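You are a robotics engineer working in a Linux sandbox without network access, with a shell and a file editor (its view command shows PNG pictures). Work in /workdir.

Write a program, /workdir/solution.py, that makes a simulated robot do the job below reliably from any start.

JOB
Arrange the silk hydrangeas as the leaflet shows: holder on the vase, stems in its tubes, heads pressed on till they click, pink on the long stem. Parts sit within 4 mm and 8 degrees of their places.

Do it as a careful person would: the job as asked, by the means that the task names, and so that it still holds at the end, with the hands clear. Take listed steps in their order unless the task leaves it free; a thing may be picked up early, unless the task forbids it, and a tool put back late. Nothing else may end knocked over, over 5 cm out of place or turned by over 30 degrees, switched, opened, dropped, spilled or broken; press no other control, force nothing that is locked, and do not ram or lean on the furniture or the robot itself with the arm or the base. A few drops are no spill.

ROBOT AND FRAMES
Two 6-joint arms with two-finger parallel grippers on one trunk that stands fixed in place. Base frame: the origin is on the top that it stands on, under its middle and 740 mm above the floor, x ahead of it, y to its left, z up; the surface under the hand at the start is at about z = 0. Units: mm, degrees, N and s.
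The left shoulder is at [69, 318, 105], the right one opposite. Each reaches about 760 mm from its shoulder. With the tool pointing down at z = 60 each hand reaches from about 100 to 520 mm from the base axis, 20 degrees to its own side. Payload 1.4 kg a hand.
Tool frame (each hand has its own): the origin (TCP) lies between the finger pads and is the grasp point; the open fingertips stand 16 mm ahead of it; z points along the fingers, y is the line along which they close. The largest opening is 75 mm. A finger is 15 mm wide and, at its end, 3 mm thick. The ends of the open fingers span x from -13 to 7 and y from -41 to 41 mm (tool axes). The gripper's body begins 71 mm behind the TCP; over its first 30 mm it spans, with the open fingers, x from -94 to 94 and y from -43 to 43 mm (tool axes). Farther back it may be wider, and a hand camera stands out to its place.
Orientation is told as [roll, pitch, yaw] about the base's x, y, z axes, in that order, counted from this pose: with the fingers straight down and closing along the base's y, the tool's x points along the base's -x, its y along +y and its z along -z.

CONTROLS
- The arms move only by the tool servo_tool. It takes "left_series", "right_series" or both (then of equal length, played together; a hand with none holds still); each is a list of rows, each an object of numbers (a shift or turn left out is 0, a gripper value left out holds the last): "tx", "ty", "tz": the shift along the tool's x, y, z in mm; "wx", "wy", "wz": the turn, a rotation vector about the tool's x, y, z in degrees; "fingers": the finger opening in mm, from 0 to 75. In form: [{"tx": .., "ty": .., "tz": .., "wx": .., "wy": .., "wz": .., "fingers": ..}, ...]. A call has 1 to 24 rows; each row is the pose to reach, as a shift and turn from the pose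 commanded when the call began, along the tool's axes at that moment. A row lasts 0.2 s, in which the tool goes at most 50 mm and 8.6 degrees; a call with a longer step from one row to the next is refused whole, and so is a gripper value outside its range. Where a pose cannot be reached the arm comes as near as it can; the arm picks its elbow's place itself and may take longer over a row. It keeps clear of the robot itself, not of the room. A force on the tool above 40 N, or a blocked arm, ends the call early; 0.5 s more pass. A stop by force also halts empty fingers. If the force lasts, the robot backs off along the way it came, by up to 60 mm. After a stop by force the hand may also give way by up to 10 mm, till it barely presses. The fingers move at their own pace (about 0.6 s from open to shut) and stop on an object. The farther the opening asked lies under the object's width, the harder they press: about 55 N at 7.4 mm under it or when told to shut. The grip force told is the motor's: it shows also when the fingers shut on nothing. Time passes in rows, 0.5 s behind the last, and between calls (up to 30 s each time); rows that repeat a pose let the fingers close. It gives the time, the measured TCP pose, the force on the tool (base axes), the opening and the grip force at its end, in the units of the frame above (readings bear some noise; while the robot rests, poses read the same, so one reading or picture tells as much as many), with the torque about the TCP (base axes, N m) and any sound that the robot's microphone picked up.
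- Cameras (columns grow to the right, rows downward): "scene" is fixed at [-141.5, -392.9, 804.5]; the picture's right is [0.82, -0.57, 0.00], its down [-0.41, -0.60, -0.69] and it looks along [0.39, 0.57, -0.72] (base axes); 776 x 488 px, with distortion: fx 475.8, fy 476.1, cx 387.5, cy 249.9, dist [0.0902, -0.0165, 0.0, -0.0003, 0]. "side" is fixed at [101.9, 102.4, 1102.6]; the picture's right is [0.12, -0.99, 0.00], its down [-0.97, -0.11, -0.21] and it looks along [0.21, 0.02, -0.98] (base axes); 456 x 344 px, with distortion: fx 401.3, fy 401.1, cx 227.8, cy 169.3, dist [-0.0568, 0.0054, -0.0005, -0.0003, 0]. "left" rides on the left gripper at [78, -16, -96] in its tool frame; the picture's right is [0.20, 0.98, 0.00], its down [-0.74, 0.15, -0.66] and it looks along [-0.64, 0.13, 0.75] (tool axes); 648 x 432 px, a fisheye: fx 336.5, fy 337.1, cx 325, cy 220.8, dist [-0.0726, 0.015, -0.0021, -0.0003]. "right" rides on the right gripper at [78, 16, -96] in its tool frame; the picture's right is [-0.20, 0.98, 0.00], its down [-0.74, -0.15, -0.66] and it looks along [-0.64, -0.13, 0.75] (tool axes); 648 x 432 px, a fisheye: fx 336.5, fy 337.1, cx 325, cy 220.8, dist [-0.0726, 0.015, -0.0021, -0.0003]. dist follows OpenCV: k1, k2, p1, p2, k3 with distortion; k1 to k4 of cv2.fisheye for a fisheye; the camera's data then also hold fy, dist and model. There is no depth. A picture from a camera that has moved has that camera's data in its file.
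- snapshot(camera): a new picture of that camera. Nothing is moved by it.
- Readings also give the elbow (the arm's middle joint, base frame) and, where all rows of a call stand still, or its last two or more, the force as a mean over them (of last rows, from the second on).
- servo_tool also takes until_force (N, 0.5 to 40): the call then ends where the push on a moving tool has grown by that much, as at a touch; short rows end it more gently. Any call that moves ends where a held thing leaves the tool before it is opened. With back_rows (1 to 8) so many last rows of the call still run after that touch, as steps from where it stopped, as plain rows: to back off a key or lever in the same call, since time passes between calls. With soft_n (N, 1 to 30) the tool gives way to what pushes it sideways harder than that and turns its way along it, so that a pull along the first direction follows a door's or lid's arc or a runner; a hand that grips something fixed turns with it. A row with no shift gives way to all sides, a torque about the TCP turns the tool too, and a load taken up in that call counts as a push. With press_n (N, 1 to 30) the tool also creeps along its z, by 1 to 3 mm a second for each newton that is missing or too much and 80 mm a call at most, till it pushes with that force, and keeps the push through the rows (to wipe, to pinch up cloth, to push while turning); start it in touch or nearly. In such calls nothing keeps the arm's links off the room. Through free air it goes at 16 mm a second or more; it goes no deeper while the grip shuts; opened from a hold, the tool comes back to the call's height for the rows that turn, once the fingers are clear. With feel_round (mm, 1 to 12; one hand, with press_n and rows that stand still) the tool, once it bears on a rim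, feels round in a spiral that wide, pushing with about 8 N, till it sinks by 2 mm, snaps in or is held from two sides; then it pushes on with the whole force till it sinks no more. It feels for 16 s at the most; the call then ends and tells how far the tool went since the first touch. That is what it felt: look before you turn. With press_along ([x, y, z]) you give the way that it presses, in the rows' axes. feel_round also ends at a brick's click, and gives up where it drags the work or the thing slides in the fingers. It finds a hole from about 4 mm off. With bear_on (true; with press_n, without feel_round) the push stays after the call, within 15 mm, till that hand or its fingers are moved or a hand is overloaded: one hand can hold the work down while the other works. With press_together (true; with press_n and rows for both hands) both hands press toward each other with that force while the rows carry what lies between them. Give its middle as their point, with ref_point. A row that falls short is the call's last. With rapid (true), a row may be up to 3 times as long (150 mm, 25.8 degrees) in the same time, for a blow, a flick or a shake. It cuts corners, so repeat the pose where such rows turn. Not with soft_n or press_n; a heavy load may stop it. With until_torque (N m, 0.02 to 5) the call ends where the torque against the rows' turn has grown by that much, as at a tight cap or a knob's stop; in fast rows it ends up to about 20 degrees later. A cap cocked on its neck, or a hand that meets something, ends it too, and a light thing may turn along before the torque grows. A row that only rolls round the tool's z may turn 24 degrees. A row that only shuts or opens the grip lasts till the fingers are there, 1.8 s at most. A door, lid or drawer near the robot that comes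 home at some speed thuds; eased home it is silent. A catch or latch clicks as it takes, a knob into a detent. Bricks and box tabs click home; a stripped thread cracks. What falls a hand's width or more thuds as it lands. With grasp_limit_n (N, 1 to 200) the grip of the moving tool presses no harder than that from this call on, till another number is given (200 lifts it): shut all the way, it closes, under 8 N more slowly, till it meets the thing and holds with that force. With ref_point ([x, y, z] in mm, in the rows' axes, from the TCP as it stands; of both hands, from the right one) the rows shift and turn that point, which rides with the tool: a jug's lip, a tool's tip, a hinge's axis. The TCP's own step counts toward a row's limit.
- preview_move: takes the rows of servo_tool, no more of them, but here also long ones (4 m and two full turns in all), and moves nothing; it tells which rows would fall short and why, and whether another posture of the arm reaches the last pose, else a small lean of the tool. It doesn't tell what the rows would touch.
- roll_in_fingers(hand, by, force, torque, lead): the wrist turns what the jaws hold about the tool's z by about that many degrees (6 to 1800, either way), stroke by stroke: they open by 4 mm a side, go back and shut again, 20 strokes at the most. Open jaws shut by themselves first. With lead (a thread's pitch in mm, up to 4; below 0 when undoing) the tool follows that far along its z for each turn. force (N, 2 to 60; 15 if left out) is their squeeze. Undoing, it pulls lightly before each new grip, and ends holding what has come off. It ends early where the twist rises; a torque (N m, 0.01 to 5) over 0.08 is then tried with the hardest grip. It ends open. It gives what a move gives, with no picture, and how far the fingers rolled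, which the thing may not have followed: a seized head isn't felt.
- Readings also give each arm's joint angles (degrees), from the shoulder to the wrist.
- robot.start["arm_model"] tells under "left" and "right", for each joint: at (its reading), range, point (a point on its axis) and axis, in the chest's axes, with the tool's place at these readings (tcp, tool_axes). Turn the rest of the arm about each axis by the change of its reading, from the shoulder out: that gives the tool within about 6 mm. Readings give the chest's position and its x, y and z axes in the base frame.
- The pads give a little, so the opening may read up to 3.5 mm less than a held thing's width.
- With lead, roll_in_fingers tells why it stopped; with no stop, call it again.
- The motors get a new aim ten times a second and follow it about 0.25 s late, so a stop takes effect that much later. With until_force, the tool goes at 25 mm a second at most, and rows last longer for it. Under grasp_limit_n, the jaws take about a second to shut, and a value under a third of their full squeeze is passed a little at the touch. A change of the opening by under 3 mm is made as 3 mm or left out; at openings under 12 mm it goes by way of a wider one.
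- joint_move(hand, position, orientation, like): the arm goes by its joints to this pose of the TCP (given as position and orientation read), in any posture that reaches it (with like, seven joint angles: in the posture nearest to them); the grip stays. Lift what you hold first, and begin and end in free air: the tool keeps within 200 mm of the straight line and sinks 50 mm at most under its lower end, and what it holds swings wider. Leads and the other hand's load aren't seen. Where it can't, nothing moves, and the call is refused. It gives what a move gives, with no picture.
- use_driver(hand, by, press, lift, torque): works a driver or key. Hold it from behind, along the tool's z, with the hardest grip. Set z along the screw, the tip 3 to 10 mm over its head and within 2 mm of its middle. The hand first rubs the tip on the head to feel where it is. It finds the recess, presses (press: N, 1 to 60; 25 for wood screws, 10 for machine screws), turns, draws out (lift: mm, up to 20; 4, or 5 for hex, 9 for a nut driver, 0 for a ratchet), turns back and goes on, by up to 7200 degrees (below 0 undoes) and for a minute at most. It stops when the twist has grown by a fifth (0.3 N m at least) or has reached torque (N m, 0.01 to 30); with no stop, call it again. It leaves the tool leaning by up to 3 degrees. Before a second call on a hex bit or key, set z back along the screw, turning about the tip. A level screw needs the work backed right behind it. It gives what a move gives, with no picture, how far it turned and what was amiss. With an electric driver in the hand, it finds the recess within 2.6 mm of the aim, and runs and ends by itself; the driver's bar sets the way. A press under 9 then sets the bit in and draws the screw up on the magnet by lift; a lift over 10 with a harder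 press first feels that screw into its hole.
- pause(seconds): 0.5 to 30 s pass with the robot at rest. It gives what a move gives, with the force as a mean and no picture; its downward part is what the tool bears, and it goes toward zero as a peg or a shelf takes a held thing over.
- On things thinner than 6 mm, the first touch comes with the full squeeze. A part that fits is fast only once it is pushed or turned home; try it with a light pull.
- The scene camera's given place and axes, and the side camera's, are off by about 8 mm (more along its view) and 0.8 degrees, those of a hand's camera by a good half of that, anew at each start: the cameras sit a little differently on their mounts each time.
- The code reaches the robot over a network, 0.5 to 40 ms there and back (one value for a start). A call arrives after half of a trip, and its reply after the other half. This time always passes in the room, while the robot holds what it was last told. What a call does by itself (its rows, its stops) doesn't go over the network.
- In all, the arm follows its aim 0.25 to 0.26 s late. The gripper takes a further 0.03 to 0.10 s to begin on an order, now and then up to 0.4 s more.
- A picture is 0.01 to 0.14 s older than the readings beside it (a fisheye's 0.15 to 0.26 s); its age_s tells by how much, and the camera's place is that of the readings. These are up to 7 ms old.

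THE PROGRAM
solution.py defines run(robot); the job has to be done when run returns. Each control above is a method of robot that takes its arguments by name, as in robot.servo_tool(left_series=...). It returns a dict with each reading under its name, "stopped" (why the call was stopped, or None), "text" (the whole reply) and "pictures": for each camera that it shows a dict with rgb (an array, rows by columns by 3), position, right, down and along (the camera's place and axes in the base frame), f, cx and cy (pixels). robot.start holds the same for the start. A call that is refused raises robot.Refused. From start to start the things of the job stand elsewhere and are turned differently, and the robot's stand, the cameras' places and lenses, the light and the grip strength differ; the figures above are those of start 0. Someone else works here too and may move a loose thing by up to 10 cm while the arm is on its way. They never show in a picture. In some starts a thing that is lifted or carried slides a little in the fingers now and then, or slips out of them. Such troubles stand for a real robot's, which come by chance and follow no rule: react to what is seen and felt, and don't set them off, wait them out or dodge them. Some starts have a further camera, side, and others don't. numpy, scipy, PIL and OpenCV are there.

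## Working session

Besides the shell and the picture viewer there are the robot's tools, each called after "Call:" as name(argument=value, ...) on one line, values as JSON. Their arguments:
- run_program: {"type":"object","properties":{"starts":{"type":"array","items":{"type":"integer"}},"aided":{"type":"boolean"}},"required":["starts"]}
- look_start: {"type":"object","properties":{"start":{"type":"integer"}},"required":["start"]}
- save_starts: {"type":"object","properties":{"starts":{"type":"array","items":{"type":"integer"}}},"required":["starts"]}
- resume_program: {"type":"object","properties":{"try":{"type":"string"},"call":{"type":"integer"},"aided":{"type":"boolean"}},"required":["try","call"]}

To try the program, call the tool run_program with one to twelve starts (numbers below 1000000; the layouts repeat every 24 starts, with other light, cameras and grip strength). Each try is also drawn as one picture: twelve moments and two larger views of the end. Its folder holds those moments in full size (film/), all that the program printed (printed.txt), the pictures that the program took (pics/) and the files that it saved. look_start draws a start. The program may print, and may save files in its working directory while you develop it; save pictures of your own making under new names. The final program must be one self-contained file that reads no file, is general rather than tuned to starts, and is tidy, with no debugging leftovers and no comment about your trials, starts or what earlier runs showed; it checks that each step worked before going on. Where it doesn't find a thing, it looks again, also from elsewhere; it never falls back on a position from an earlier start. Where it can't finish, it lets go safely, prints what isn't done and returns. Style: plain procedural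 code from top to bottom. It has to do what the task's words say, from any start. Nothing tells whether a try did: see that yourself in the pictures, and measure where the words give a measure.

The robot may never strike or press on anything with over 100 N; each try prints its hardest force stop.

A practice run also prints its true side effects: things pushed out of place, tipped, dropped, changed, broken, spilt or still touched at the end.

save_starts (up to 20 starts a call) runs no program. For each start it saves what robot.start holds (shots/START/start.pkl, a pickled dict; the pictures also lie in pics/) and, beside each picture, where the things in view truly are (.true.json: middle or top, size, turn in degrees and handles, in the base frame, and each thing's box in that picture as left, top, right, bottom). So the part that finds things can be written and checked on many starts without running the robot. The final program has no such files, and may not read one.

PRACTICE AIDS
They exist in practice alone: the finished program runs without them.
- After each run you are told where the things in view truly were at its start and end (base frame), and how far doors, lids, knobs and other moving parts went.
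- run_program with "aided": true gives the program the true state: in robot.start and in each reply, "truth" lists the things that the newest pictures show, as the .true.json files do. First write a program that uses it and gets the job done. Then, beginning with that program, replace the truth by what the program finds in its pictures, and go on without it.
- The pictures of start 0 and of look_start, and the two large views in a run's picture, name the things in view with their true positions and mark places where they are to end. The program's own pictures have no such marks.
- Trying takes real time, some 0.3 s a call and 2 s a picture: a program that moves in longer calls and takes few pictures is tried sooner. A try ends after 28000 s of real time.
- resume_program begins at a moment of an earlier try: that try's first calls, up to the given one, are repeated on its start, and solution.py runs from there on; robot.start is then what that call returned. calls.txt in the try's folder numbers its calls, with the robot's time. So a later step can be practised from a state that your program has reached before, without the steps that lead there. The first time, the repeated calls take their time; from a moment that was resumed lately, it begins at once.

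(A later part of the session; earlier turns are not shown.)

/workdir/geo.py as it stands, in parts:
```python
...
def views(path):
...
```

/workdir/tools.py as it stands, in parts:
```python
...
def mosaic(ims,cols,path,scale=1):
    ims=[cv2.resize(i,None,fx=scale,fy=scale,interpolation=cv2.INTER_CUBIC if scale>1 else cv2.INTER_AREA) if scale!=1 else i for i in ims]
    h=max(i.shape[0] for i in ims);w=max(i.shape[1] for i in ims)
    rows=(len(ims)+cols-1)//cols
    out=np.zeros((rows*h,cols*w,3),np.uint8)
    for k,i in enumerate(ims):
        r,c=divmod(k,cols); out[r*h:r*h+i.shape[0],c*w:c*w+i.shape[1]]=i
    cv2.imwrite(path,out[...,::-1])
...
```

```bash
cd /workdir && cat solution.py && cat lib0.py
```

```text
import sys; sys.path.insert(0,'/workdir')
from lib0 import *
def hold(h,n=5,**k): return play(h,[S['cmd'][h]]*n,**k)
def chk(r):
    for l in r['text'].split('\n'):
        if 'reach' in l or 'sound' in l: print('!!',l)
def run(robot):
    init(robot);rng=np.random.default_rng(1)
    line('left',[370,300,150],DOWN);line('right',[370,-300,150],DOWN)
    for h,az in (('left',-60),('right',60)):
        chk(goq(h,np.array([az*0.6,-5,100,80,0,0.])))
        for w in (75,55,35,15,0):
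            hold(h,8,fingers=w);print(h,w,S['r'][h+'_gripper_width'],S['r'][h+'_grasp_force']);call('snapshot',camera=h)
        hold(h,5,fingers=75);chk(goq(h,np.array([0,-5,100,70,0,0.])))
    h='left';q=np.array([0,10,85,50,0,0.]);goq(h,q);hold(h)
    print('FRICTION')
    for d in [.3]*7+[-.3]*10+[.15]*16:
        q=q+d;play(h,[fk(h,q)]*3);print(d,ik(h,*pose(S['r'],h))-q,S['r']['left_force'])
    print('PRESS')
    for tl in (0,50):
        R=rz(-55)@ry(-tl)@DOWN;p=np.array([230.,80,0]) if tl==0 else np.array([290.,60,0])
        chk(goq(h,ik(h,p+[0,0,140],R),fingers=0));chk(line(h,p+[0,0,40],R,step=15))
        for z in (30,24,18,12,6,0,-6,-12,-20,-28):
            r=line(h,p+[0,0,z],R,step=3);chk(r);r=hold(h,3);rep(h,z);print('    T',r['left_ft_torque'])
            if r['stopped'] or np.linalg.norm(r['left_force'])>26:break
        chk(line(h,p+[0,0,150],R,step=15))
    print('GRIPPER')
    R=rz(-50)@ry(-40)@DOWN;p=np.array([300,90,190.])
    rq=None
    for roll,w in ((0,75),(90,75),(-90,10),(45,10)):
        chk(goq('left',ik('left',p+R@[0,0,0],R@rz(roll)),fingers=w));hold('left')
        for tq in ([45,-20,105,50,0,0],[75,-15,95,55,-10,0],[25,5,85,55,25,30]):
            chk(goq('right',np.array(tq,float)));hold('right');call('snapshot',camera='right')
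        call('snapshot',camera='scene')
    goq('left',np.array([0,-5,100,70,0,0.]))
    print('HEAD')
    for tgt,az,tl,d in (((395,-43,35),37,45,230),((395,-43,35),20,50,190),((380,-167,35),5,45,200)):
        R=rz(az)@ry(-tl)@DOWN;p=aim('right',tgt,R,d);p[2]=135;q=ik('right',p,R);print(p,q)
        if ok(q): chk(goq('right',q));hold('right');call('snapshot',camera='right')
    save()
import numpy as np, pickle, time, cv2
from scipy.spatial.transform import Rotation as Rot
np.set_printoptions(precision=2,suppress=True,linewidth=170)
DOWN=np.diag([-1.,1,-1])
BASE={'left':np.array([60.,300,105]),'right':np.array([60.,-300,105])}
LO=np.array([-148,-88,2,-88,-88,-118.]);HI=np.array([148,118,175,88,88,118.])
def rx(a): return Rot.from_rotvec([np.radians(a),0,0]).as_matrix()
def ry(a): return Rot.from_rotvec([0,np.radians(a),0]).as_matrix()
def rz(a): return Rot.from_rotvec([0,0,np.radians(a)]).as_matrix()
def joints(r,h):
    q=np.array(r[h+'_joint angles'],float)[[0,1,3,4,5,6]];q[4]-=90
    if h=='left': q[[0,4,5]]*=-1
    return q
def fk(h,q,full=False):
    R1=rz(q[0]);p2=BASE[h]+R1@[20,0,0]
    R2=R1@ry(q[1]);p3=p2+R2@[0,0,264]
    R3=R2@ry(q[2]-90);p4=p3+R3@[245,0,60]
    R4=R3@ry(q[3]-90);p5=p4+R4@[0,0,-74]
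    R5=R4@rx(-q[4]);R6=R5@rz(-q[5]);R=R6@DOWN
    p=p5+R@[44,0,166.3]
    if full: return p,R,[BASE[h],p2,p3,p4,p5,p5],[R1[:,2],R2[:,1],R3[:,1],R4[:,1],-R5[:,0],-R6[:,2]]
    return p,R
def ik(h,p,R):
    w=p-R@[44,0,166.3]-BASE[h]
    a1=np.degrees(np.arctan2(w[1],w[0]))
    M=rz(-a1)@R@DOWN
    pit,a5,a6=Rot.from_matrix(M).as_euler('YXZ',degrees=True)
    v=rz(-a1)@w-[20,0,0]+ry(pit)@[0,0,74]
    L=np.hypot(245,60);d=np.hypot(v[0],v[2])
    c=(d*d-264**2-L*L)/(2*264*L)
    if abs(c)>1: return None
    b=np.arccos(c)
    a2=np.degrees(np.arctan2(v[0],v[2])-np.arctan2(L*np.sin(b),264+L*np.cos(b)))
    a3=np.degrees(b+np.arctan2(60,245))
    return np.array([a1,a2,a3,pit+180-a2-a3,-a5,-a6])
def ok(q,m=0): return q is not None and np.all(q>=LO+m) and np.all(q<=HI-m)
def pose(r,h): return np.array(r[h+'_position'],float),Rot.from_euler('xyz',r[h+'_orientation'],degrees=True).as_matrix()@DOWN
def rv(R): return Rot.from_matrix(R).as_rotvec(degrees=True)
S={}
def init(robot):
    S.update(robot=robot,log=[('start',{},robot.start,None)],r=robot.start,cmd={h:pose(robot.start,h) for h in BASE})
def call(name,**k):
    t=time.time();r=getattr(S['robot'],name)(**k)
    S['log'].append((name,k,r,dict(S['cmd'])));S['dt']=time.time()-t
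    if 'left_position' in r: S['r']=r
    return r
def rows(h,path,fingers=None):
    p0,R0=S['cmd'][h];out=[]
    for p,R in path:
        t=R0.T@(p-p0);w=rv(R0.T@R)
        d=dict(zip(['tx','ty','tz','wx','wy','wz'],map(float,[*t,*w])))
        if fingers is not None:d['fingers']=fingers
        out.append(d)
    return out
def play(h,path,fingers=None,**k):
    for i in range(0,len(path),24):
        rs=rows(h,path[i:i+24],fingers);S['cmd'][h]=path[i:i+24][-1]
        r=call('servo_tool',**{h+'_series':rs},**k)
        if r['stopped']: print('STOPPED',r['stopped']);break
    return r
def goq(h,q,fingers=None,**k):
    q0=ik(h,*S['cmd'][h]);n=1
    while True:
        path=[fk(h,q0+(q-q0)*i/n) for i in range(n+1)]
        if all(np.linalg.norm(a[0]-b[0])<35 and np.linalg.norm(rv(a[1].T@b[1]))<8 for a,b in zip(path,path[1:])):break
        n+=1
    return play(h,path[1:],fingers,**k)
def line(h,p,R,fingers=None,step=30,**k):
    p0,R0=S['cmd'][h];w=rv(R0.T@R);p=np.array(p,float)
    n=int(max(np.linalg.norm(p-p0)/step,np.linalg.norm(w)/8))+1
    return play(h,[(p0+(p-p0)*i/n,R0@Rot.from_rotvec(w*i/n,degrees=True).as_matrix()) for i in range(1,n+1)],fingers,**k)
def save(): pickle.dump(S['log'],open('log.pkl','wb'))
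def rep(h,tag=''):
    p,R=pose(S['r'],h);pc,Rc=S['cmd'][h]
    print(tag,h,'t',S['r']['t'],'dt %.1f'%S['dt'],'cmd',pc,'dp',p-pc,'dR',rv(R@Rc.T),'dq',joints(S['r'],h)-ik(h,pc,Rc),'F',S['r'][h+'_force'],list(S['r'].get('pictures',{})))
CAM={'left':(np.array([78,-16,-96.]),np.array([-0.64,0.13,0.75])),'right':(np.array([78,16,-96.]),np.array([-0.64,-0.13,0.75]))}
def aim(h,target,R,dist):
    c,a=CAM[h];return np.array(target,float)-R@(c+a/np.linalg.norm(a)*dist)
```

```bash
cd /workdir && cat geo.py && cat sfm.py && cat cal.py && cat tools.py
```

```text
from lib0 import *
from tools import *
def views(path):
    L=pickle.load(open(path,'rb'));V=[];last=None;prev=None
    for i,(n,k,r,c) in enumerate(L):
        if 'left_position' in r: last=r
        for cam,p in r.get('pictures',{}).items():
            v=dict(p);v['cam']=cam;v['i']=i;v['r']=last;v['cmd']=c
            R=np.array([p['right'],p['down'],p['along']]).T;u,_,w=np.linalg.svd(R);v['R']=u@w;v['p']=np.array(p['position'],float)
            if cam in BASE: v['q']=joints(last,cam)
            V.append(v)
    return V
def proj_cam(v,X):
    x,y,z=X[...,0],X[...,1],X[...,2];k=v['dist']
    if v['model']=='fisheye':
        r=np.hypot(x,y)+1e-9;t=np.arctan2(r,z);t2=t*t
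        s=t*(1+t2*(k[0]+t2*(k[1]+t2*(k[2]+t2*k[3]))))/r;a,b=x*s,y*s
    else:
        x=x/z;y=y/z;r2=x*x+y*y;s=1+r2*(k[0]+r2*(k[1]+r2*k[4]))
        a=x*s+2*k[2]*x*y+k[3]*(r2+2*x*x);b=y*s+k[2]*(r2+2*y*y)+2*k[3]*x*y
    return np.stack([v['cx']+v['f']*a,v['cy']+v['fy']*b],-1)
def proj(v,X): return proj_cam(v,(np.asarray(X,float)-v['p'])@v['R'])
def ray_cam(v,uv):
    uv=np.asarray(uv,float);a=(uv[...,0]-v['cx'])/v['f'];b=(uv[...,1]-v['cy'])/v['fy'];k=v['dist']
    if v['model']=='fisheye':
        d=np.hypot(a,b)+1e-9;t=d.copy()
        for _ in range(8):
            t2=t*t;t=d/(1+t2*(k[0]+t2*(k[1]+t2*(k[2]+t2*k[3]))))
        return np.stack([a/d*np.sin(t),b/d*np.sin(t),np.cos(t)],-1)
    x,y=a,b
    for _ in range(12):
        r2=x*x+y*y;s=1+r2*(k[0]+r2*(k[1]+r2*k[4]))
        x,y=(a-2*k[2]*x*y-k[3]*(r2+2*x*x))/s,(b-k[2]*(r2+2*y*y)-2*k[3]*x*y)/s
    d=np.stack([x,y,np.ones_like(x)],-1);return d/np.linalg.norm(d,axis=-1,keepdims=True)
def ray(v,uv): return ray_cam(v,uv)@v['R'].T
def orth(M): u,_,w=np.linalg.svd(M);return u@w
def nominal(h):
    s=1 if h=='right' else -1
    return np.array([78.2,16.2*s,-96.35]),orth(np.array([[-0.2031*s,0.9792,0],[-0.7392,-0.1532*s,-0.6559],[-0.6422,-0.1333*s,0.7549]]).T)
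def rotv(w): return cv2.Rodrigues(np.radians(np.asarray(w,float)))[0]
def sample(img,uv):
    uv=np.asarray(uv,np.float32);sh=uv.shape[:-1];m=uv.reshape(-1,sh[-1],2) if uv.ndim>2 else uv[None]
    return cv2.remap(img,m,None,cv2.INTER_LINEAR,borderMode=cv2.BORDER_REPLICATE).reshape(sh+img.shape[2:])
def persp(v,X,half,size=300,up=(0,0,1.)):
    "upright pinhole crop about X; returns image and its camera"
    X=np.array(X,float);a=X-v['p'];d=np.linalg.norm(a);a/=d;r=np.cross(a,up);r/=np.linalg.norm(r);R=np.c_[r,np.cross(a,r),a]
    c=dict(p=v['p'],R=R,f=size/2*d/half,fy=size/2*d/half,cx=(size-1)/2,cy=(size-1)/2,dist=[0]*5,model='radial')
    uv=np.stack(np.meshgrid(np.arange(size),np.arange(size)),-1);m=proj(v,v['p']+100*ray(c,uv)).astype(np.float32)
    c['rgb']=cv2.remap(v['rgb'],m,None,cv2.INTER_CUBIC);return c
def sees(v,X,m=30):
    u=proj(v,X);Y=(np.array(X)-v['p'])@v['R']
    if Y[2]<0 or not(m<u[0]<648-m and m<u[1]<432-m): return False
    f=cv2.dilate(cv2.imread(f"tmp/mask_{v['cam']}.png",0),np.ones((m,m)));return f[int(u[1]),int(u[0])]==0
from geo import *
import sys, scipy.sparse as sp, scipy.sparse.linalg as spl
def feats(V):
    sift=cv2.SIFT_create(nfeatures=1500,contrastThreshold=0.012,enable_precise_upscale=True)
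    for v in V:
        g=cv2.cvtColor(v['rgb'],cv2.COLOR_RGB2GRAY);m=np.full(g.shape,255,np.uint8)
        if v['cam'] in BASE:
            f=cv2.imread(f"tmp/mask_{v['cam']}.png",0);m[cv2.dilate(f,np.ones((17,17)))>0]=0
        k,d=sift.detectAndCompute(g,m)
        v['uv']=np.array([x.pt for x in k]);d=np.sqrt(d/d.sum(1,keepdims=True));v['d']=d.astype(np.float32)
        v['ray']=ray_cam(v,v['uv'])
def match(a,b):
    s=a['d']@b['d'].T;j=s.argmax(1);i=np.arange(len(j));best=s[i,j];mut=s.argmax(0)[j]==i
    s[i,j]=0;sec=s.max(1);good=mut&(np.sqrt(2-2*best+1e-6)<0.8*np.sqrt(2-2*sec+1e-6))
    i,j=i[good],j[good]
    if len(i)<12: return None
    ra,rb=a['ray'][i],b['ray'][j];k=(ra[:,2]>0.3)&(rb[:,2]>0.3);i,j,ra,rb=i[k],j[k],ra[k],rb[k]
    n=np.cross(ra@a['R'].T,rb@b['R'].T);t=b['p']-a['p'];
    e=np.abs(n@t)/np.linalg.norm(t);k=e<0.15;i,j,ra,rb=i[k],j[k],ra[k],rb[k]
    if len(i)<12: return None
    E,m=cv2.findEssentialMat(ra[:,:2]/ra[:,2:],rb[:,:2]/rb[:,2:],np.eye(3),cv2.USAC_MAGSAC,0.999,1.2/336)
    if m is None or m.sum()<10: return None
    m=m.ravel()>0;return i[m],j[m]
def tracks(V):
    par={}
    def find(x):
        while par.setdefault(x,x)!=x: par[x]=par[par[x]];x=par[x]
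        return x
    for a in range(len(V)):
        for b in range(a):
            m=match(V[a],V[b])
            if m is None: continue
            for i,j in zip(*m): par[find((a,i))]=find((b,j))
    T={}
    for x in par: T.setdefault(find(x),[]).append(x)
    out=[]
    for t in T.values():
        c=np.bincount([a for a,_ in t]);t=[x for x in t if c[x[0]]==1]
        if len(t)>=3: out.append(t)
    return out
def tri(P,D):
    A=np.eye(3)-D[:,:,None]*D[:,None,:];return np.linalg.solve(A.sum(0)+1e-9*np.eye(3),np.einsum('nij,nj->i',A,P))
def ba(V,ci,pi,ob,X,prior,iters=(30,10,5,3,2,1,1,1,.7,.7,.7,.7),sp_=15,sr=4):
    n=len(V);P=np.array([v['p'] for v in V]);R=np.array([v['R'] for v in V]);f=np.array([v['f'] for v in V])[ci]
    e1=np.cross(ob,[0,1,0.]);e1/=np.linalg.norm(e1,axis=1)[:,None];B=np.stack([e1,np.cross(ob,e1)],1)*f[:,None,None]
    for c in iters:
      for rep_ in range(2):
        Y=np.einsum('nji,nj->ni',R[ci],X[pi]-P[ci]);d=np.linalg.norm(Y,axis=1);u=Y/d[:,None]
        r=np.einsum('nij,nj->ni',B,u);e=np.linalg.norm(r,axis=1);w=1/np.sqrt(1+(e/c)**2)/max(c*0.6,0.4)*((u*ob).sum(1)>0.5)
        JX=np.einsum('nij,njk,nlk->nil',B,(np.eye(3)-u[:,:,None]*u[:,None,:])/d[:,None,None],R[ci])*w[:,None,None]
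        Jr=np.cross(JX,(X[pi]-P[ci])[:,None,:]);Jc=np.concatenate([-JX,Jr],2)
        m=len(ci);rows_=np.arange(2*m).reshape(m,2,1)
        A=sp.csr_matrix((Jc.ravel(),(np.broadcast_to(rows_,(m,2,6)).ravel(),np.broadcast_to((ci[:,None]*6+np.arange(6))[:,None,:],(m,2,6)).ravel())),shape=(2*m,6*n))
        C=sp.csr_matrix((JX.ravel(),(np.broadcast_to(rows_,(m,2,3)).ravel(),np.broadcast_to((pi[:,None]*3+np.arange(3))[:,None,:],(m,2,3)).ravel())),shape=(2*m,3*len(X)))
        rr=(r*w[:,None]).ravel()
        H=np.zeros((len(X),3,3));np.add.at(H,pi,np.einsum('nij,nik->njk',JX,JX));H+=np.eye(3)*1e-5
        Hi=sp.bsr_matrix((np.linalg.inv(H),np.arange(len(X)),np.arange(len(X)+1)))
        W=A.T@C;Sm=(A.T@A-W@Hi@W.T).toarray();g=A.T@rr-W@(Hi@(C.T@rr))
        pw=np.tile([1/sp_**2]*3+[1/np.radians(sr)**2]*3,n)
        pr=np.c_[P-prior[0],Rot.from_matrix(R@prior[1].transpose(0,2,1)).as_rotvec()].ravel()
        dx=-np.linalg.solve(Sm+np.diag(pw),g+pw*pr);dX=-Hi@(C.T@rr+W.T@dx)
        dx=dx.reshape(n,6);P=P+dx[:,:3];R=Rot.from_rotvec(dx[:,3:]).as_matrix()@R;X=X+np.clip(dX.reshape(-1,3),-200,200)
      print(c,np.median(e).round(2),(e<1).mean().round(2),end=' | ')
    print()
    for v,p,r_ in zip(V,P,R): v['p']=p;v['R']=r_
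    return X,e,Sm
if __name__=='__main__':
    run=sys.argv[1];V=[v for v in views(run+'/log.pkl') if v['cam'] in BASE];feats(V);T=tracks(V);print(len(T),'tracks')
    for v in V: v['p0']=v['p'].copy();v['R0']=v['R'].copy()
    ci=[];pi=[];ob=[];X=[]
    for t in T:
        P=np.array([V[a]['p'] for a,i in t]);D=np.array([V[a]['R']@V[a]['ray'][i] for a,i in t]);x=tri(P,D)
        dd=((x-P)*D).sum(1)
        if dd.min()<60 or dd.max()>1500: continue
        for a,i in t: ci.append(a);pi.append(len(X));ob.append(V[a]['ray'][i])
        X.append(x)
    ci,pi,ob,X=map(np.array,(ci,pi,ob,X))
    X,e,Sm=ba(V,ci,pi,ob,X,(np.array([v['p0'] for v in V]),np.array([v['R0'] for v in V])))
    for k,v in enumerate(V):
        v['n']=int(((ci==k)&(e<1)).sum())
        if k%4==0:print(k,v['cam'],v['n'],v['p']-v['p0'],rv(v['R']@v['R0'].T),'cam frame',rv(v['R0'].T@v['R']))
        for x in ['d','ray','uv']: del v[x]
    pickle.dump((V,ci,pi,ob,X,e,Sm),open(run+'/sfm.pkl','wb'))
from geo import *
import scipy.sparse as sp
from sfm import feats,tracks,tri
from fitk import grav
SIG=np.r_[[2.]*6,[.01,.1,.1,.5,.5,.5],[.15]*6,[4.]*3,[.4]*3]
def lash(v): return np.tanh((ik(v['cam'],*v['cmd'][v['cam']])-v['q'])/0.2) if v['cmd'] else np.zeros(6)
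def prep(V):
    for v in V:
        v['q']=(ik(v['cam'],*pose(v['r'],v['cam']))+joints(v['r'],v['cam']))/2;v['g']=grav(v['cam'],v['q']);v['l']=lash(v)
def place(v,y,e):
    h=v['cam'];q=v['q']+y[:6]+y[6:12]*v['g']+y[12:18]*v['l']+e
    p,R,P,A=fk(h,q,True);mp,mR=nominal(h);v['p']=p+R@(mp+y[18:21]);v['R']=R@rotv(y[21:])@mR;v['tp']=p;v['tR']=R
    J=np.array([np.r_[np.cross(a,v['p']-pp),a] for pp,a in zip(P,A)]).T*np.pi/180
    M=np.zeros((6,6));M[:3,:3]=R;M[3:,3:]=R*np.pi/180
    return np.c_[J,J*v['g'],J*v['l'],M],J
def solve(V,ci,pi,ob,X,sig=SIG,se=0.08,iters=(30,10,5,3,2,1,1,.7,.7,.7),mean=None):
    n=len(V);x=np.zeros(48+6*n);s=np.r_[sig,sig,np.full(6*n,se)] if len(sig)==24 else np.r_[sig,np.full(6*n,se)];x0=np.zeros_like(x)
    if mean is not None: x0[:48]=mean;x[:48]=mean
    e1=np.cross(ob,[0,1,0.]);e1/=np.linalg.norm(e1,axis=1)[:,None];B=np.stack([e1,np.cross(ob,e1)],1)*336
    for c in iters:
      for rep_ in range(2):
        T=np.zeros((6*n,len(x)))
        for k,v in enumerate(V):
            o=24*(v['cam']=='right');T[6*k:6*k+6,o:o+24],T[6*k:6*k+6,48+6*k:54+6*k]=place(v,x[o:o+24],x[48+6*k:54+6*k])
        P=np.array([v['p'] for v in V]);R=np.array([v['R'] for v in V])
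        Y=np.einsum('nji,nj->ni',R[ci],X[pi]-P[ci]);d=np.linalg.norm(Y,axis=1);u=Y/d[:,None]
        r=np.einsum('nij,nj->ni',B,u);e=np.linalg.norm(r,axis=1);w=1/(1+(e/(2*c))**2)/max(c*0.6,0.4)*((u*ob).sum(1)>0.5)
        JX=np.einsum('nij,njk,nlk->nil',B,(np.eye(3)-u[:,:,None]*u[:,None,:])/d[:,None,None],R[ci])*w[:,None,None]
        Jr=np.cross(JX,(X[pi]-P[ci])[:,None,:]);Jc=np.concatenate([-JX,Jr],2)
        m=len(ci);rows_=np.arange(2*m).reshape(m,2,1)
        A=sp.csr_matrix((Jc.ravel(),(np.broadcast_to(rows_,(m,2,6)).ravel(),np.broadcast_to((ci[:,None]*6+np.arange(6))[:,None,:],(m,2,6)).ravel())),shape=(2*m,6*n))
        C=sp.csr_matrix((JX.ravel(),(np.broadcast_to(rows_,(m,2,3)).ravel(),np.broadcast_to((pi[:,None]*3+np.arange(3))[:,None,:],(m,2,3)).ravel())),shape=(2*m,3*len(X)))
        rr=(r*w[:,None]).ravel()
        H=np.zeros((len(X),3,3));np.add.at(H,pi,np.einsum('nij,nik->njk',JX,JX));H+=np.eye(3)*1e-5
        Hi=sp.bsr_matrix((np.linalg.inv(H),np.arange(len(X)),np.arange(len(X)+1)))
        W=A.T@C;Sm=(A.T@A-W@Hi@W.T).toarray();g=A.T@rr-W@(Hi@(C.T@rr))
        N=T.T@Sm@T+np.diag(1/s**2);dx=-np.linalg.solve(N,T.T@g+(x-x0)/s**2);dX=-Hi@(C.T@rr+W.T@(T@dx))
        x+=dx;X=X+np.clip(dX.reshape(-1,3),-200,200)
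    return x,X,e,np.sqrt(np.diag(np.linalg.inv(N)))
if __name__=='__main__':
    import sys
    V,ci,pi,ob,X,e,Sm=pickle.load(open(sys.argv[1]+'/sfm.pkl','rb'));prep(V)
    x,X,e,sd=solve(V,ci,pi,ob,X)
    print(np.median(e),(e<1).mean());print(x[:48].reshape(8,6));print(sd[:48].reshape(8,6))
    for h in BASE: print(h,x[48:].reshape(-1,6)[[v['cam']==h and v['n']>50 for v in V]].std(0)*100)
    good=np.bincount(pi,e<1)>=4;z=X[good];z=z[(np.abs(z[:,2])<8)&(z[:,0]<600)&(z[:,0]>0)];print(len(z),np.histogram(z[:,2],16,(-8,8))[0])
    pickle.dump((V,x,X[good]),open(sys.argv[1]+'/cal.pkl','wb'))
import pickle,numpy as np,json,glob,cv2
def mosaic(ims,cols,path,scale=1):
    ims=[cv2.resize(i,None,fx=scale,fy=scale,interpolation=cv2.INTER_CUBIC if scale>1 else cv2.INTER_AREA) if scale!=1 else i for i in ims]
    h=max(i.shape[0] for i in ims);w=max(i.shape[1] for i in ims)
    rows=(len(ims)+cols-1)//cols
    out=np.zeros((rows*h,cols*w,3),np.uint8)
    for k,i in enumerate(ims):
        r,c=divmod(k,cols); out[r*h:r*h+i.shape[0],c*w:c*w+i.shape[1]]=i
    cv2.imwrite(path,out[...,::-1])
def start(s): return pickle.load(open(f'shots/{s}/start.pkl','rb'))
def truth(s):
    th={}
    for f in glob.glob(f'shots/{s}/pics/*.true.json'):
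        for t in json.load(open(f))['things']: th[(t['name'],tuple(t['centre']))]=t
    return [th[k] for k in sorted(th)]
def rd(p): return cv2.imread(p)[...,::-1].copy()
```

```bash
cd /workdir && cat edge.py fing.py fitk.py g_holder.py g_stem.py cal2.py; ls runs/006_start9/pics | head -50; cat shots/0/pics/000_scene.true.json | head -c 3000
```

```text
from geo import *
from sfm import tri
def unit(a): a=np.asarray(a,float);return a/(np.linalg.norm(a,axis=-1,keepdims=True)+1e-12)
def cross(a,b): return np.stack([a[...,1]*b[...,2]-a[...,2]*b[...,1],a[...,2]*b[...,0]-a[...,0]*b[...,2],a[...,0]*b[...,1]-a[...,1]*b[...,0]],-1)
def contour(rods,eye):
    "rods: (a,b,r,nside,nend_a,nend_b)"
    P=[];N=[];T=[];vis=[]
    for a,b,r,ns,na,nb in rods:
        u=unit(b-a);e=eye-a;e=e-(e@u)*u;d=np.linalg.norm(e);e/=d;w=cross(u,e);c=min(r/d,1)
        t=((np.arange(ns)+.5)/max(ns,1))[:,None]
        for s in (-1,1):
            n=c*e+s*np.sqrt(1-c*c)*w;P.append(a+t*(b-a)+r*n);N.append(np.tile(n,(ns,1)));T.append(np.tile(u,(ns,1)));vis.append(np.full(ns,d>r*1.5))
        for ctr,m,s in ((a,na,-1),(b,nb,1)):
            f=(np.arange(m)[:,None]+.5)*2*np.pi/max(m,1);n=np.cos(f)*e+np.sin(f)*w;p=ctr+r*n
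            P.append(p);N.append(n+s*u);T.append(cross(u,n));vis.append((((eye-p)*n).sum(1)>0)|((eye-ctr)@u*s>0))
    return np.vstack(P),np.vstack(T),np.vstack(N),np.hstack(vis)
def hidden(rods,eye,P,shrink=0.3):
    D=unit(eye-P);hid=np.zeros(len(P),bool)
    for a,b,r,*_ in rods:
        L=np.linalg.norm(b-a);u=(b-a)/L;o=P-a;oz=o@u;dz=D@u+1e-9;o=o-oz[:,None]*u;d=D-dz[:,None]*u
        A=(d*d).sum(1)+1e-12;B=(o*d).sum(1);disc=B*B-A*((o*o).sum(1)-(r-shrink)**2);s=np.sqrt(np.maximum(disc,0))
        z0,z1=(shrink-oz)/dz,(L-shrink-oz)/dz
        lo=np.maximum.reduce([(-B-s)/A,np.minimum(z0,z1),np.zeros(len(P))]);hi=np.minimum((-B+s)/A,np.maximum(z0,z1))
        hid|=(disc>0)&(hi>lo)
    return hid
def fmask(v):
    if 'blind' not in v:
        v['blind']=cv2.dilate(cv2.imread(f"tmp/mask_{v['cam']}.png",0),np.ones((7,7)))>0 if v['cam'] in BASE else np.zeros(v['rgb'].shape[:2],bool)
        v['smooth']=cv2.GaussianBlur(v['rgb'].astype(np.float32),(0,0),0.6)
    return v['blind']
def search(v,rods,rng,cls=None):
    P,T,N,vis=contour(rods,v['p']);vis&=~hidden(rods,v['p'],P);uv=proj(v,P)+v.get('shift',0)
    t=unit(proj(v,P+T*.1)-proj(v,P));n=np.c_[t[:,1],-t[:,0]];n*=np.sign(((proj(v,P+N*.1)-proj(v,P))*n).sum(1))[:,None]
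    H,W=v['rgb'].shape[:2];vis&=(uv[:,0]>3)&(uv[:,0]<W-4)&(uv[:,1]>3)&(uv[:,1]<H-4)
    ij=np.clip(uv.round().astype(int),0,[W-1,H-1]);vis&=~fmask(v)[ij[:,1],ij[:,0]]
    s=np.arange(-rng-2,rng+2.01,.25);g=uv[:,None]+s[None,:,None]*n[:,None]
    pr=np.mean([sample(v['smooth'],g+o*t[:,None]) for o in (-1,0,1)],0)
    d=np.linalg.norm(pr[:,12:-4]-pr[:,4:-12],axis=2);s=s[8:-8];peak=np.zeros_like(d,bool);peak[:,1:-1]=(d[:,1:-1]>=d[:,2:])&(d[:,1:-1]>d[:,:-2])
    sc=np.sqrt(d)*peak*(d>6)*np.exp(-.5*(s/rng)**2)
    if cls is not None:
        c=cls(pr);sc=sc*np.clip(c[:,:-16]-c[:,16:],0,1)
    k=np.clip(sc.argmax(1),1,len(s)-2);i=np.arange(len(k));a,b,c=d[i,k-1],d[i,k],d[i,k+1]
    off=s[k]+.125*np.clip((c-a)/(2*b-a-c+1e-6),-1,1)
    return uv+n*off[:,None],n,vis,vis&(sc[i,k]>.5),off
def fit(V,make,x,sig,rngs=(6,4,3,2,2),cls=None,shift=0.7):
    x=np.array(x,float);x0=x.copy();sig=np.array(sig,float);m=len(x);sh=np.zeros((len(V),2))
    for rng in rngs:
        for v,s in zip(V,sh): v['shift']=s
        ob=[search(v,make(x),rng,cls) for v in V]
        def res(x):
            r=make(x);return np.concatenate([((proj(v,contour(r,v['p'])[0])-o[0])*o[1]).sum(1)[o[3]] for v,o in zip(V,ob)])
        r=res(x);J=np.array([(res(x+np.eye(m)[k]*.01)-r)/.01 for k in range(m)]).T
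        Js=np.zeros((len(r),2*len(V)));i=0
        for k,o in enumerate(ob): n=o[1][o[3]];Js[i:i+len(n),2*k:2*k+2]=n;i+=len(n)
        J=np.c_[J,Js];r=r+Js@sh.ravel();pw=np.r_[1/sig**2,np.full(2*len(V),1/shift**2)];z=np.r_[x-x0,sh.ravel()];dz=np.zeros(len(z))
        for _ in range(6):
            w=1/(1+((r+J@dz)/(.3*rng))**2)**2/(.25*rng)**2;Nn=(J.T*w)@J+np.diag(pw);dz=-np.linalg.solve(Nn,(J.T*w)@r+pw*z)
        x=x+dz[:m];sh=sh+dz[m:].reshape(-1,2);e=r+J@dz
    return x,np.sqrt(np.diag(np.linalg.inv(Nn)))[:m],(np.abs(e)<.8).sum()/sum(o[2].sum() for o in ob),sh
def draw(v,rods,X,half,size=370,up=(0,0,1.)):
    w=dict(v);w['cx']=v['cx']+v.get('shift',[0,0])[0];w['cy']=v['cy']+v.get('shift',[0,0])[1]
    c=persp(w,X,half,size,up);P,T,N,vis=contour(rods,v['p']);vis&=~hidden(rods,v['p'],P)
    for u in proj(c,P[vis]): cv2.circle(c['rgb'],tuple((u*8).astype(int)),9,(0,255,255),-1,cv2.LINE_AA,3)
    return c['rgb']
from geo import *
from scipy.optimize import least_squares
from scipy.sparse import lil_matrix
v0=start(9)['pictures']['left'];mp,mR=nominal('left');v=dict(v0,p=mp+[-6.8,1.2,0.6],R=mR)
Lf=np.array([(483,640),(558,150),(559,98),(547,92),(452,203),(181,452),(156,515)],float);Rf=np.array([(985,640),(1029,237),(1053,183),(1068,183),(1146,313),(1320,548),(1343,650)],float)
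from sfm import tri
M=[]
for k,(a,b) in enumerate(zip(Lf,Rf)):
    a=ray(v,(a+[0,300]+.5)/2.5-.5);b=ray(v,(b+[0,300]+.5)/2.5-.5)
    if k==0: X=v['p']+a*(-37.5-v['p'][1])/a[1];X[1]*=-1
    else: X=tri(np.array([v['p']*[1,-1,1],v['p']]),np.array([a*[1,-1,1],b]))
    M.append(X-[0,37.5,0])
M=np.array(M);print(M)
imgs=[(h,start(s)['pictures'][h]) for s in range(24) for h in BASE]
def outline(M,w=75):
    P=[];T=[]
    for s in (-1,1):
        for k,n in zip(range(5),(14,4,1,8,14)):
            a,b=(M[k]+[0,w/2,0])*[1,s,1],(M[k+1]+[0,w/2,0])*[1,s,1];t=(np.arange(n)+1.5)/(n+2)
            P.append(a+t[:,None]*(b-a));T.append(np.tile((b-a)*s,(n,1)))
    return np.vstack(P),np.vstack(T)
def cam(h,pic,x):
    mp,mR=nominal(h);return dict(pic,p=mp+x[:3],R=rotv(x[3:])@mR)
def search(h,pic,x,M,rng):
    v=cam(h,pic,x);P,T=outline(M);uv=proj(v,P);t=proj(v,P+T*0.01)-uv;t/=np.linalg.norm(t,axis=1)[:,None];n=np.c_[t[:,1],-t[:,0]]
    s=np.arange(-rng,rng+.01,.25);g=cv2.GaussianBlur(pic['rgb'][...,0].astype(np.float32),(0,0),0.8)
    pr=np.mean([sample(g,uv[:,None]+s[None,:,None]*n[:,None]+o*t[:,None]) for o in (-1,0,1)],0)
    d=(pr[:,4:]-pr[:,:-4]);sc=d/(pr[:,:-4]*0+1);k=sc.argmax(1)
    return uv+n*s[k+2][:,None],n,sc.max(1)>4
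X=np.zeros((48,6))
for it,rng in enumerate([16,10,5,3,3]):
    ob=[search(h,p,x,M,rng) for (h,p),x in zip(imgs,X)]
    def res(z):
        Mm=z[:21].reshape(7,3);P,_=outline(Mm);o=[]
        for (h,p),x,(uv,n,g) in zip(imgs,z[21:].reshape(48,6),ob): o+=[((proj(cam(h,p,x),P)-uv)*n).sum(1)*g/0.3,x/[3,3,3,.3,.3,.3]/2]
        return np.r_[np.concatenate(o),((Mm-M0)/(3 if it>1 else .01)).ravel(),Mm[:3,1]/.02,(Mm[1:4,2]-16)/.2]
    M0=M.copy();z=np.r_[M.ravel(),X.ravel()];m=len(res(z));sp=lil_matrix((m,len(z)));sp[:,:21]=1
    for i in range(48): sp[i*88:(i+1)*88,21+6*i:27+6*i]=1
    from scipy.optimize._numdiff import approx_derivative
    for k in range(5):
        r=res(z);J=approx_derivative(res,z,method='2-point',abs_step=1e-4,sparsity=sp).toarray();w=1/np.sqrt(1+(r/(rng))**2);w[-27:]=1
        z=z-np.linalg.lstsq(J*w[:,None],r*w,rcond=None)[0]
    M=z[:21].reshape(7,3);X=z[21:].reshape(48,6);print(it,np.median(np.abs(res(z)))*.3,np.mean([o[2].mean() for o in ob]))
print(M);print(X.mean(0),X.std(0));print(X[18:20]);print(X[:8])
from geo import *
from scipy.optimize import least_squares
import sys
def grav(h,q):
    p,R,P,A=fk(h,q,True)
    com=[(P[1]+P[2])/2,(P[2]+P[3])/2,(P[3]+P[4])/2,P[4],P[4]+R@[5,0,60]];m=[1.3,0.9,0.45,0.35,0.8]
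    return np.array([sum(np.cross(c-P[j],[0,0,-9.81*mm])@A[j] for k,(c,mm) in enumerate(zip(com,m)) if k+1>=j)/1000 for j in range(6)])
if __name__=='__main__':
  V,ci,pi,ob,X,e,Sm=pickle.load(open(sys.argv[1]+'/sfm.pkl','rb'))
  V=[v for v in V if v['n']>70]
  for v in V:
    h=v['cam'];p,R=pose(v['r'],h);v['q']=ik(h,p,R);v['mp']=R.T@(v['p0']-p);v['mR']=R.T@v['R0'];v['g']=grav(h,v['q'])
    v['dq']=(ik(h,*v['cmd'][h])-v['q']) if v['cmd'] else np.zeros(6)
  for h in BASE:
    W=[v for v in V if v['cam']==h];print(h,len(W),np.mean([v['mp'] for v in W],0),np.std([v['mp'] for v in W],0),np.mean([v['g'] for v in W],0),np.std([v['g'] for v in W],0))
  def model(x,v):
    h=v['cam'];y=x[7:].reshape(2,-1)[int(h=='right')]
    q=v['q']+y[:6]+y[6:12]*v['g']+y[18:24]*np.tanh(v['dq']/0.2)+y[24:30]*np.tanh(v['g']/0.03)
    p,R=fk(h,q);Rb=Rot.from_rotvec(y[33:36],degrees=True).as_matrix();p=BASE[h]+y[30:33]+Rb@(p-BASE[h]);R=Rb@R
    return p+R@(v['mp']+y[12:15]),R@Rot.from_rotvec(y[15:18],degrees=True).as_matrix()@v['mR']
  def res(x):
    G=Rot.from_rotvec(x[3:6],degrees=True).as_matrix();c=np.array([350,100,50.]);o=[]
    for v in V:
        p,R=model(x,v);o.append(np.r_[c+x[:3]+(1+x[6]/100)*G@(v['p']-c)-p,rv(G@v['R']@R.T)*4])
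    return np.array(o)
  for name,use in [('off+cam',(1,0,0,0,0)),('+flex',(1,1,0,0,0)),('+flex+back',(1,1,1,0,0)),('+flex+gsign',(1,1,0,1,0)),('all',(1,1,1,1,0)),('all+base',(1,1,1,1,1))]:
    s=np.r_[[2]*6,[1*use[1]]*6,[4]*3,[.5]*3,[.5*use[2]]*6,[.5*use[3]]*6,[3*use[4]]*3,[1*use[4]]*3]+1e-6
    sg=np.r_[[20]*3,[5]*3,5,s,s];act=sg>1e-4
    def full(z): x=np.zeros(len(sg));x[act]=z*sg[act];return x
    r=least_squares(lambda z:np.r_[res(full(z)).ravel()/0.4,z],np.zeros(act.sum()),loss='soft_l1',max_nfev=15);x=full(r.x)
    E=res(x);print(name,'rms',np.sqrt((E**2).mean(0))/[1,1,1,4,4,4],'glob',x[:7])
    for y in x[7:].reshape(2,-1): print('   off',y[:6],'flex',y[6:12],'cam',y[12:18],'\n      back',y[18:24],'gs',y[24:30],'base',y[30:])
from edge import *
V,x,X=pickle.load(open('runs/005_start9/cal.pkl','rb'));T=(235,-39,35)
W=[V[k] for k in [80,48,79,76,71,70,81,69,58,68,63,57,62,77,59,66,65,54]]
cs=[persp(W[k],T,45,370) for k in (0,2,9)]
mouth=[tri(np.array([c['p'] for c in cs]),np.array([ray(c,u) for c,u in zip(cs,us)])) for us in [[(165,66),(159,63),(153,66)],[(67,196),(80,174),(85,171)],[(247,202),(252,167),(255,149)]]]
print(mouth,[np.linalg.norm(mouth[i]-mouth[i-1]) for i in range(3)])
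def make(x):
    c=x[:3];R=rotv([x[3],x[4],0]);z=R[:,2];rods=[(c-z*x[5],c-z*.7,x[6],0,40,40)]
    for k in range(3):
        az,r,h,tl=x[8+4*k:12+4*k];e=R@rz(az)[:,0];m=c+e*r+z*h;u=z*np.cos(np.radians(tl))+e*np.sin(np.radians(tl))
        rods.append((m-u*36,m,x[7],10,0,14))
    return rods
x0=[232,-35,24,0,0,10,29,7]
for m in mouth: d=m-[232,-35,24];x0+=[np.degrees(np.arctan2(d[1],d[0])),np.hypot(*d[:2]),d[2],18]
x,sd,q,sh=fit(W,make,x0,[3]*20,(3,3,3,2,2,1.5,1.5,1.5));print(x,sd,q)
mosaic([draw(v,make(x),T,45) for v in W[:10]],5,'tmp/a.png')
from edge import *
V,x,X=pickle.load(open('runs/005_start9/cal.pkl','rb'))
def green(p): return np.clip(((p[...,1]-p[...,0])/(p[...,1]+p[...,0]+10)+0.02)/0.08,0,1)
ims=[]
def T3(T,half,obs): 
    cs=[persp(V[k],T,half,370) for k,_ in obs];return tri(np.array([c['p'] for c in cs]),np.array([ray(c,u) for c,(k,u) in zip(cs,obs)]))
T=(235,622,25)
foot=T3(T,60,[(37,(188,86)),(40,(276,116)),(39,(168,342)),(38,(118,322))]);tip=T3(T,60,[(40,(196,300)),(39,(93,29)),(35,(108,23)),(38,(136,20))])
print(foot,tip,np.linalg.norm(tip-foot))
def make(x):
    a,b=x[:3],x[3:6];u=unit(b-a);return [(a,b-u*(x[7]+8),x[6],24,10,0),(b-u*(x[7]+2),b-u*x[7],x[8],1,0,10),(b-u*x[7],b,x[9],3,0,8)]
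W=[v for v in V if sees(v,T,30) and np.linalg.norm(v['p']-T)<400]
x,sd,q,sh=fit(W,make,[*foot,*tip,3.6,10,4.5,2.2],[2]*6+[1,2,1,1],(4,3,3,2,2,1.5,1.5),green);print(len(W),x,sd,q,np.linalg.norm(x[:3]-x[3:6]),unit(x[3:6]-x[:3]))
ims+=[draw(v,make(x),(x[:3]+x[3:6])/2,55) for v in W[:3]]+[draw(v,make(x),x[3:6]-unit(x[3:6]-x[:3])*10,15) for v in W[:2]]
a,b=x[:3],x[3:6];u=unit(b-a)
l1=T3(T,60,[(40,(135,262)),(39,(42,205)),(35,(43,199)),(38,(56,180))]);l2=T3(T,60,[(39,(211,169)),(35,(212,179)),(38,(222,187))])
for l in (l1,l2): d=l-a;print('leaf',d@u,d-(d@u)*u,np.linalg.norm(d-(d@u)*u))
T=(417,617,21)
tip=T3(T,75,[(37,(157,153)),(41,(196,144)),(38,(281,188)),(39,(252,166)),(36,(292,209))]);att=T3(T,75,[(37,(226,297)),(41,(188,302)),(38,(98,268)),(39,(125,280)),(36,(82,252))])
l1=T3(T,75,[(37,(105,283)),(41,(63,253)),(38,(58,160)),(39,(47,190))]);l2=T3(T,75,[(37,(238,188)),(41,(186,205)),(38,(107,159)),(39,(140,176))])
foot=tip+unit(att-tip)*136;print(tip,att,np.linalg.norm(tip-att))
W=[v for v in V if sees(v,T,30) and np.linalg.norm(v['p']-T)<400]
x,sd,q,sh=fit(W,make,[*foot,*tip,3.6,10,4.5,2.2],[2]*6+[1,2,1,1],(6,4,3,3,2,2,1.5,1.5),green);print(len(W),x,sd,q,np.linalg.norm(x[:3]-x[3:6]),unit(x[3:6]-x[:3]))
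a,b=x[:3],x[3:6];u=unit(b-a)
for l in (l1,l2,att): d=l-a;print('leaf',d@u,d-(d@u)*u,np.linalg.norm(d-(d@u)*u))
ims+=[draw(v,make(x),(x[:3]+x[3:6])/2,75) for v in W[:5]]
T=(370,207,45)
def vase(x):
    c=np.array(x[:3]);z=np.array([0,0,1.]);return [(c-z*x[4]-z*.1,c-z*x[4],x[3],0,0,40),(c-z*x[6]-z*.1+z*0,c-z*x[6],x[5],0,0,40)]
for h in BASE:
  W=[v for v in V if sees(v,(370,207,80),40) and np.linalg.norm(v['p']-T)<330 and v['cam']==h]
  mk=lambda x:[(np.array(x[:3])-[0,0,.1],np.array(x[:3]),x[3],0,0,40),(np.array(x[:3])-[0,0,.1+x[5]],np.array(x[:3])-[0,0,x[5]],x[4],0,0,40)]
  x,sd,q,sh=fit(W,mk,[370,209,79,24,30,0],[3,3,3,2,2,1],(8,6,4,3,2,2,1.5));print(h,len(W),x,sd,q)
  ims+=[draw(v,mk(x),T,70) for v in W[:3]]
mosaic(ims[:15],5,'tmp/a.png')
import cal,sys
from edge import *
src=open('cal.py').read().split("if __name__")[0]
src=src.replace("SIG=np.r_[[2.]*6,[.01,.1,.1,.5,.5,.5],[.15]*6,[4.]*3,[.4]*3]","SIG=np.r_[[2.]*6,[.01,.1,.1,.5,.5,.5],[.15]*6,[4.]*3,[.4]*3,[4.]*3,[.5,.5,.001]]")
src=src.replace("rotv(y[21:])","rotv(y[21:24])").replace("48","60").replace("24*(","30*(").replace("o+24","o+30").replace("len(sig)==24","len(sig)==30").replace("54+6","66+6")
src=src.replace("mp,mR=nominal(h);","Rb=rotv(y[27:30]);p=BASE[h]+y[24:27]+Rb@(p-BASE[h]);R=Rb@R;mp,mR=nominal(h);")
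src=src.replace("return np.c_[J,J*v['g'],J*v['l'],M],J","Bm=np.eye(6);Bm[:3,3:]=np.cross(np.eye(3),v['p']-BASE[h]).T;Bm[:,3:]*=np.pi/180;return np.c_[J,J*v['g'],J*v['l'],M,Bm],J")
exec(src)
V,ci,pi,ob,X0,e,Sm=pickle.load(open('runs/005_start9/sfm.pkl','rb'));prep(V)
for name,sg in [('nobase',np.r_[SIG[:24],[.001]*6]),('trans',np.r_[SIG[:27],[.001]*3]),('both',SIG)]:
    x,X,e,sd=solve(V,ci,pi,ob,X0,sg)
    print(name,np.median(e),(e<1).mean(),'eps',x[60:].std());print(x[:60].reshape(10,6)[[0,1,3,4,5,6,8,9]]);print('sd',sd[24:30])
    def hold(x):
        c=x[:3];R=rotv([x[3],x[4],0])@rz(x[5]);z=R[:,2];rods=[(c-z*10,c-z*.7,29,0,40,40)]
        for k in range(3):
            e=R@rz(120*k)[:,0];m=c+e*22+z*32.5;u=z*.956+e*.292;rods.append((m-u*36,m,6.9,10,0,14))
        return rods
    W=[V[k] for k in [80,79,76,71,70,81,69,58,68,63]]
    best=max((fit(W,hold,[*c,0,0,10],[5]*6,(8,6,4,3,2,1.5)) for c in [(231.5,-34,25.5),(235,-39,27.5)]),key=lambda r:r[2]);print('holder',best[0],best[2])
    for h in BASE:
      W=[v for v in V if sees(v,(370,207,80),40) and np.linalg.norm(v['p']-[370,207,80])<330 and v['cam']==h][:10]
      mk=lambda x:[(np.array(x[:3])-[0,0,.1],np.array(x[:3]),x[3],0,0,40),(np.array(x[:3])-[0,0,.1+x[5]],np.array(x[:3])-[0,0,x[5]],x[4],0,0,40)]
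      import edge;hid=edge.hidden;edge.hidden=lambda r,e,P:np.zeros(len(P),bool)
      best=max((fit(W,mk,[*c,24,31,0],[5,5,5,1,1,.5],(8,6,4,3,2,1.5)) for c in [(363,211,77),(370,207,80),(366,214,77)]),key=lambda r:r[2]);print('vase',h,best[0],best[2]);edge.hidden=hid
000_left.json
000_left.png
000_right.json
000_right.png
000_scene.json
000_scene.png
000_side.json
000_side.png
006_left.json
006_left.png
008_left.json
008_left.png
010_left.json
010_left.png
013_left.json
013_left.png
015_left.json
015_left.png
021_right.json
021_right.png
024_right.json
024_right.png
026_right.json
026_right.png
028_right.json
028_right.png
031_right.json
031_right.png
136_right.json
136_right.png
140_right.json
140_right.png
143_right.json
143_right.png
144_scene.json
144_scene.png
150_right.json
150_right.png
153_right.json
153_right.png
156_right.json
156_right.png
157_scene.json
157_scene.png
163_right.json
163_right.png
166_right.json
166_right.png
170_right.json
170_right.png
{"time_s": 0.0, "things": [{"name": "posy vase", "centre": [410.0, 173.0, 40.0], "size": [108.0, 108.0, 80.0], "yaw": -176.0, "tilt": 0, "foot_top_z": [0.0, 80.0], "box": [419, 210, 466, 257]}, {"name": "stem holder", "centre": [199.0, -215.0, 31.0], "size": [58.0, 58.0, 54.0], "yaw": -128.0, "tilt": 11, "foot_top_z": [-3.0, 66.0], "box": [478, 400, 517, 443]}, {"name": "long flower stem", "centre": [356.0, 425.0, 38.0], "size": [49.0, 59.0, 136.0], "yaw": -86.0, "tilt": 50, "foot_top_z": [-24.0, 101.0], "box": [348, 173, 372, 200]}, {"name": "short flower stem", "centre": [238.0, 459.0, 25.0], "size": [49.0, 59.0, 99.0], "yaw": -97.0, "tilt": 51, "foot_top_z": [-27.0, 77.0], "box": [304, 191, 330, 214]}, {"name": "short flower stem", "centre": [234.0, 376.0, 20.0], "size": [49.0, 59.0, 99.0], "yaw": -145.0, "tilt":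 57, "foot_top_z": [-27.0, 68.0], "box": [320, 210, 343, 234]}, {"name": "hydrangea head", "centre": [281.0, -180.0, 56.0], "size": [56.0, 54.0, 71.0], "yaw": -74.0, "tilt": 0, "foot_top_z": [20.0, 91.0], "box": [498, 350, 541, 391]}, {"name": "hydrangea head", "centre": [361.0, -27.0, 56.0], "size": [56.0, 54.0, 71.0], "yaw": -74.0, "tilt": 0, "foot_top_z": [20.0, 91.0], "box": [472, 276, 508, 308]}, {"name": "hydrangea head", "centre": [396.0, -147.0, 56.0], "size": [56.0, 54.0, 71.0], "yaw": -74.0, "tilt": 0, "foot_top_z": [20.0, 91.0], "box": [530, 307, 566, 340]}, {"name": "parts board", "centre": [335.0, 507.0, 17.0], "size": [240.0, 250.0, 34.0], "yaw": -74.0, "tilt": 0, "foot_top_z": [0.0, 34.0], "box": [279, 145, 404, 227]}, {"name": "parts board", "centre": [320.0, -101.0, 15.0], "size": [240.0, 250.0, 29.0], "yaw": -74.0, "tilt": 0, "foot_top_z": [0.0, 29.0], "box": [410, 276, 551, 423]}]}
```

View /workdir/start0/pics/000_scene.png

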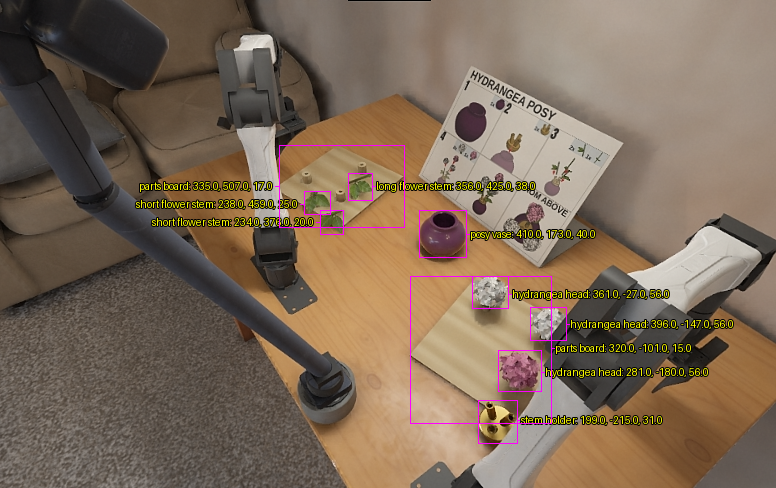

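```bash
cd /workdir && python -c "
from geo import *
V=views('runs/006_start9/log.pkl')
for k,v in enumerate(V): print(k,v['i'],v['cam'],v['r']['left_gripper_width'],v['r']['right_gripper_width'])
mosaic([v['rgb'] for v in V[4:9]]+[V[13]['rgb']],3,'tmp/a.png')
mosaic([v['rgb'] for v in V[14:30] if v['cam']=='right'],3,'tmp/b.png')
mosaic([v['rgb'] for v in V[30:]],2,'tmp/c.png',1.5)
"
```

```text
0 0 scene 75.1 75.1
1 0 right 75.1 75.1
2 0 left 75.1 75.1
3 0 side 75.1 75.1
4 5 left 75.1 75.1
5 7 left 55.1 75.1
6 9 left 35.1 75.1
7 11 left 15.2 75.1
8 13 left 0.0 75.1
9 18 right 75.1 75.1
10 20 right 75.1 55.1
11 22 right 75.1 35.1
12 24 right 75.1 15.2
13 26 right 75.1 0.0
14 114 right 75.1 75.1
15 117 right 75.1 75.1
16 120 right 75.1 75.1
17 121 scene 75.1 75.1
18 126 right 75.1 75.1
19 129 right 75.1 75.1
20 132 right 75.1 75.1
21 133 scene 75.1 75.1
22 138 right 9.6 75.1
23 141 right 9.6 75.1
24 144 right 9.6 75.1
25 145 scene 9.6 75.1
26 150 right 9.6 75.1
27 153 right 9.6 75.1
28 156 right 9.6 75.1
29 157 scene 9.6 75.1
30 161 right 9.6 75.1
31 164 right 9.6 75.1
32 167 right 9.6 75.1
```

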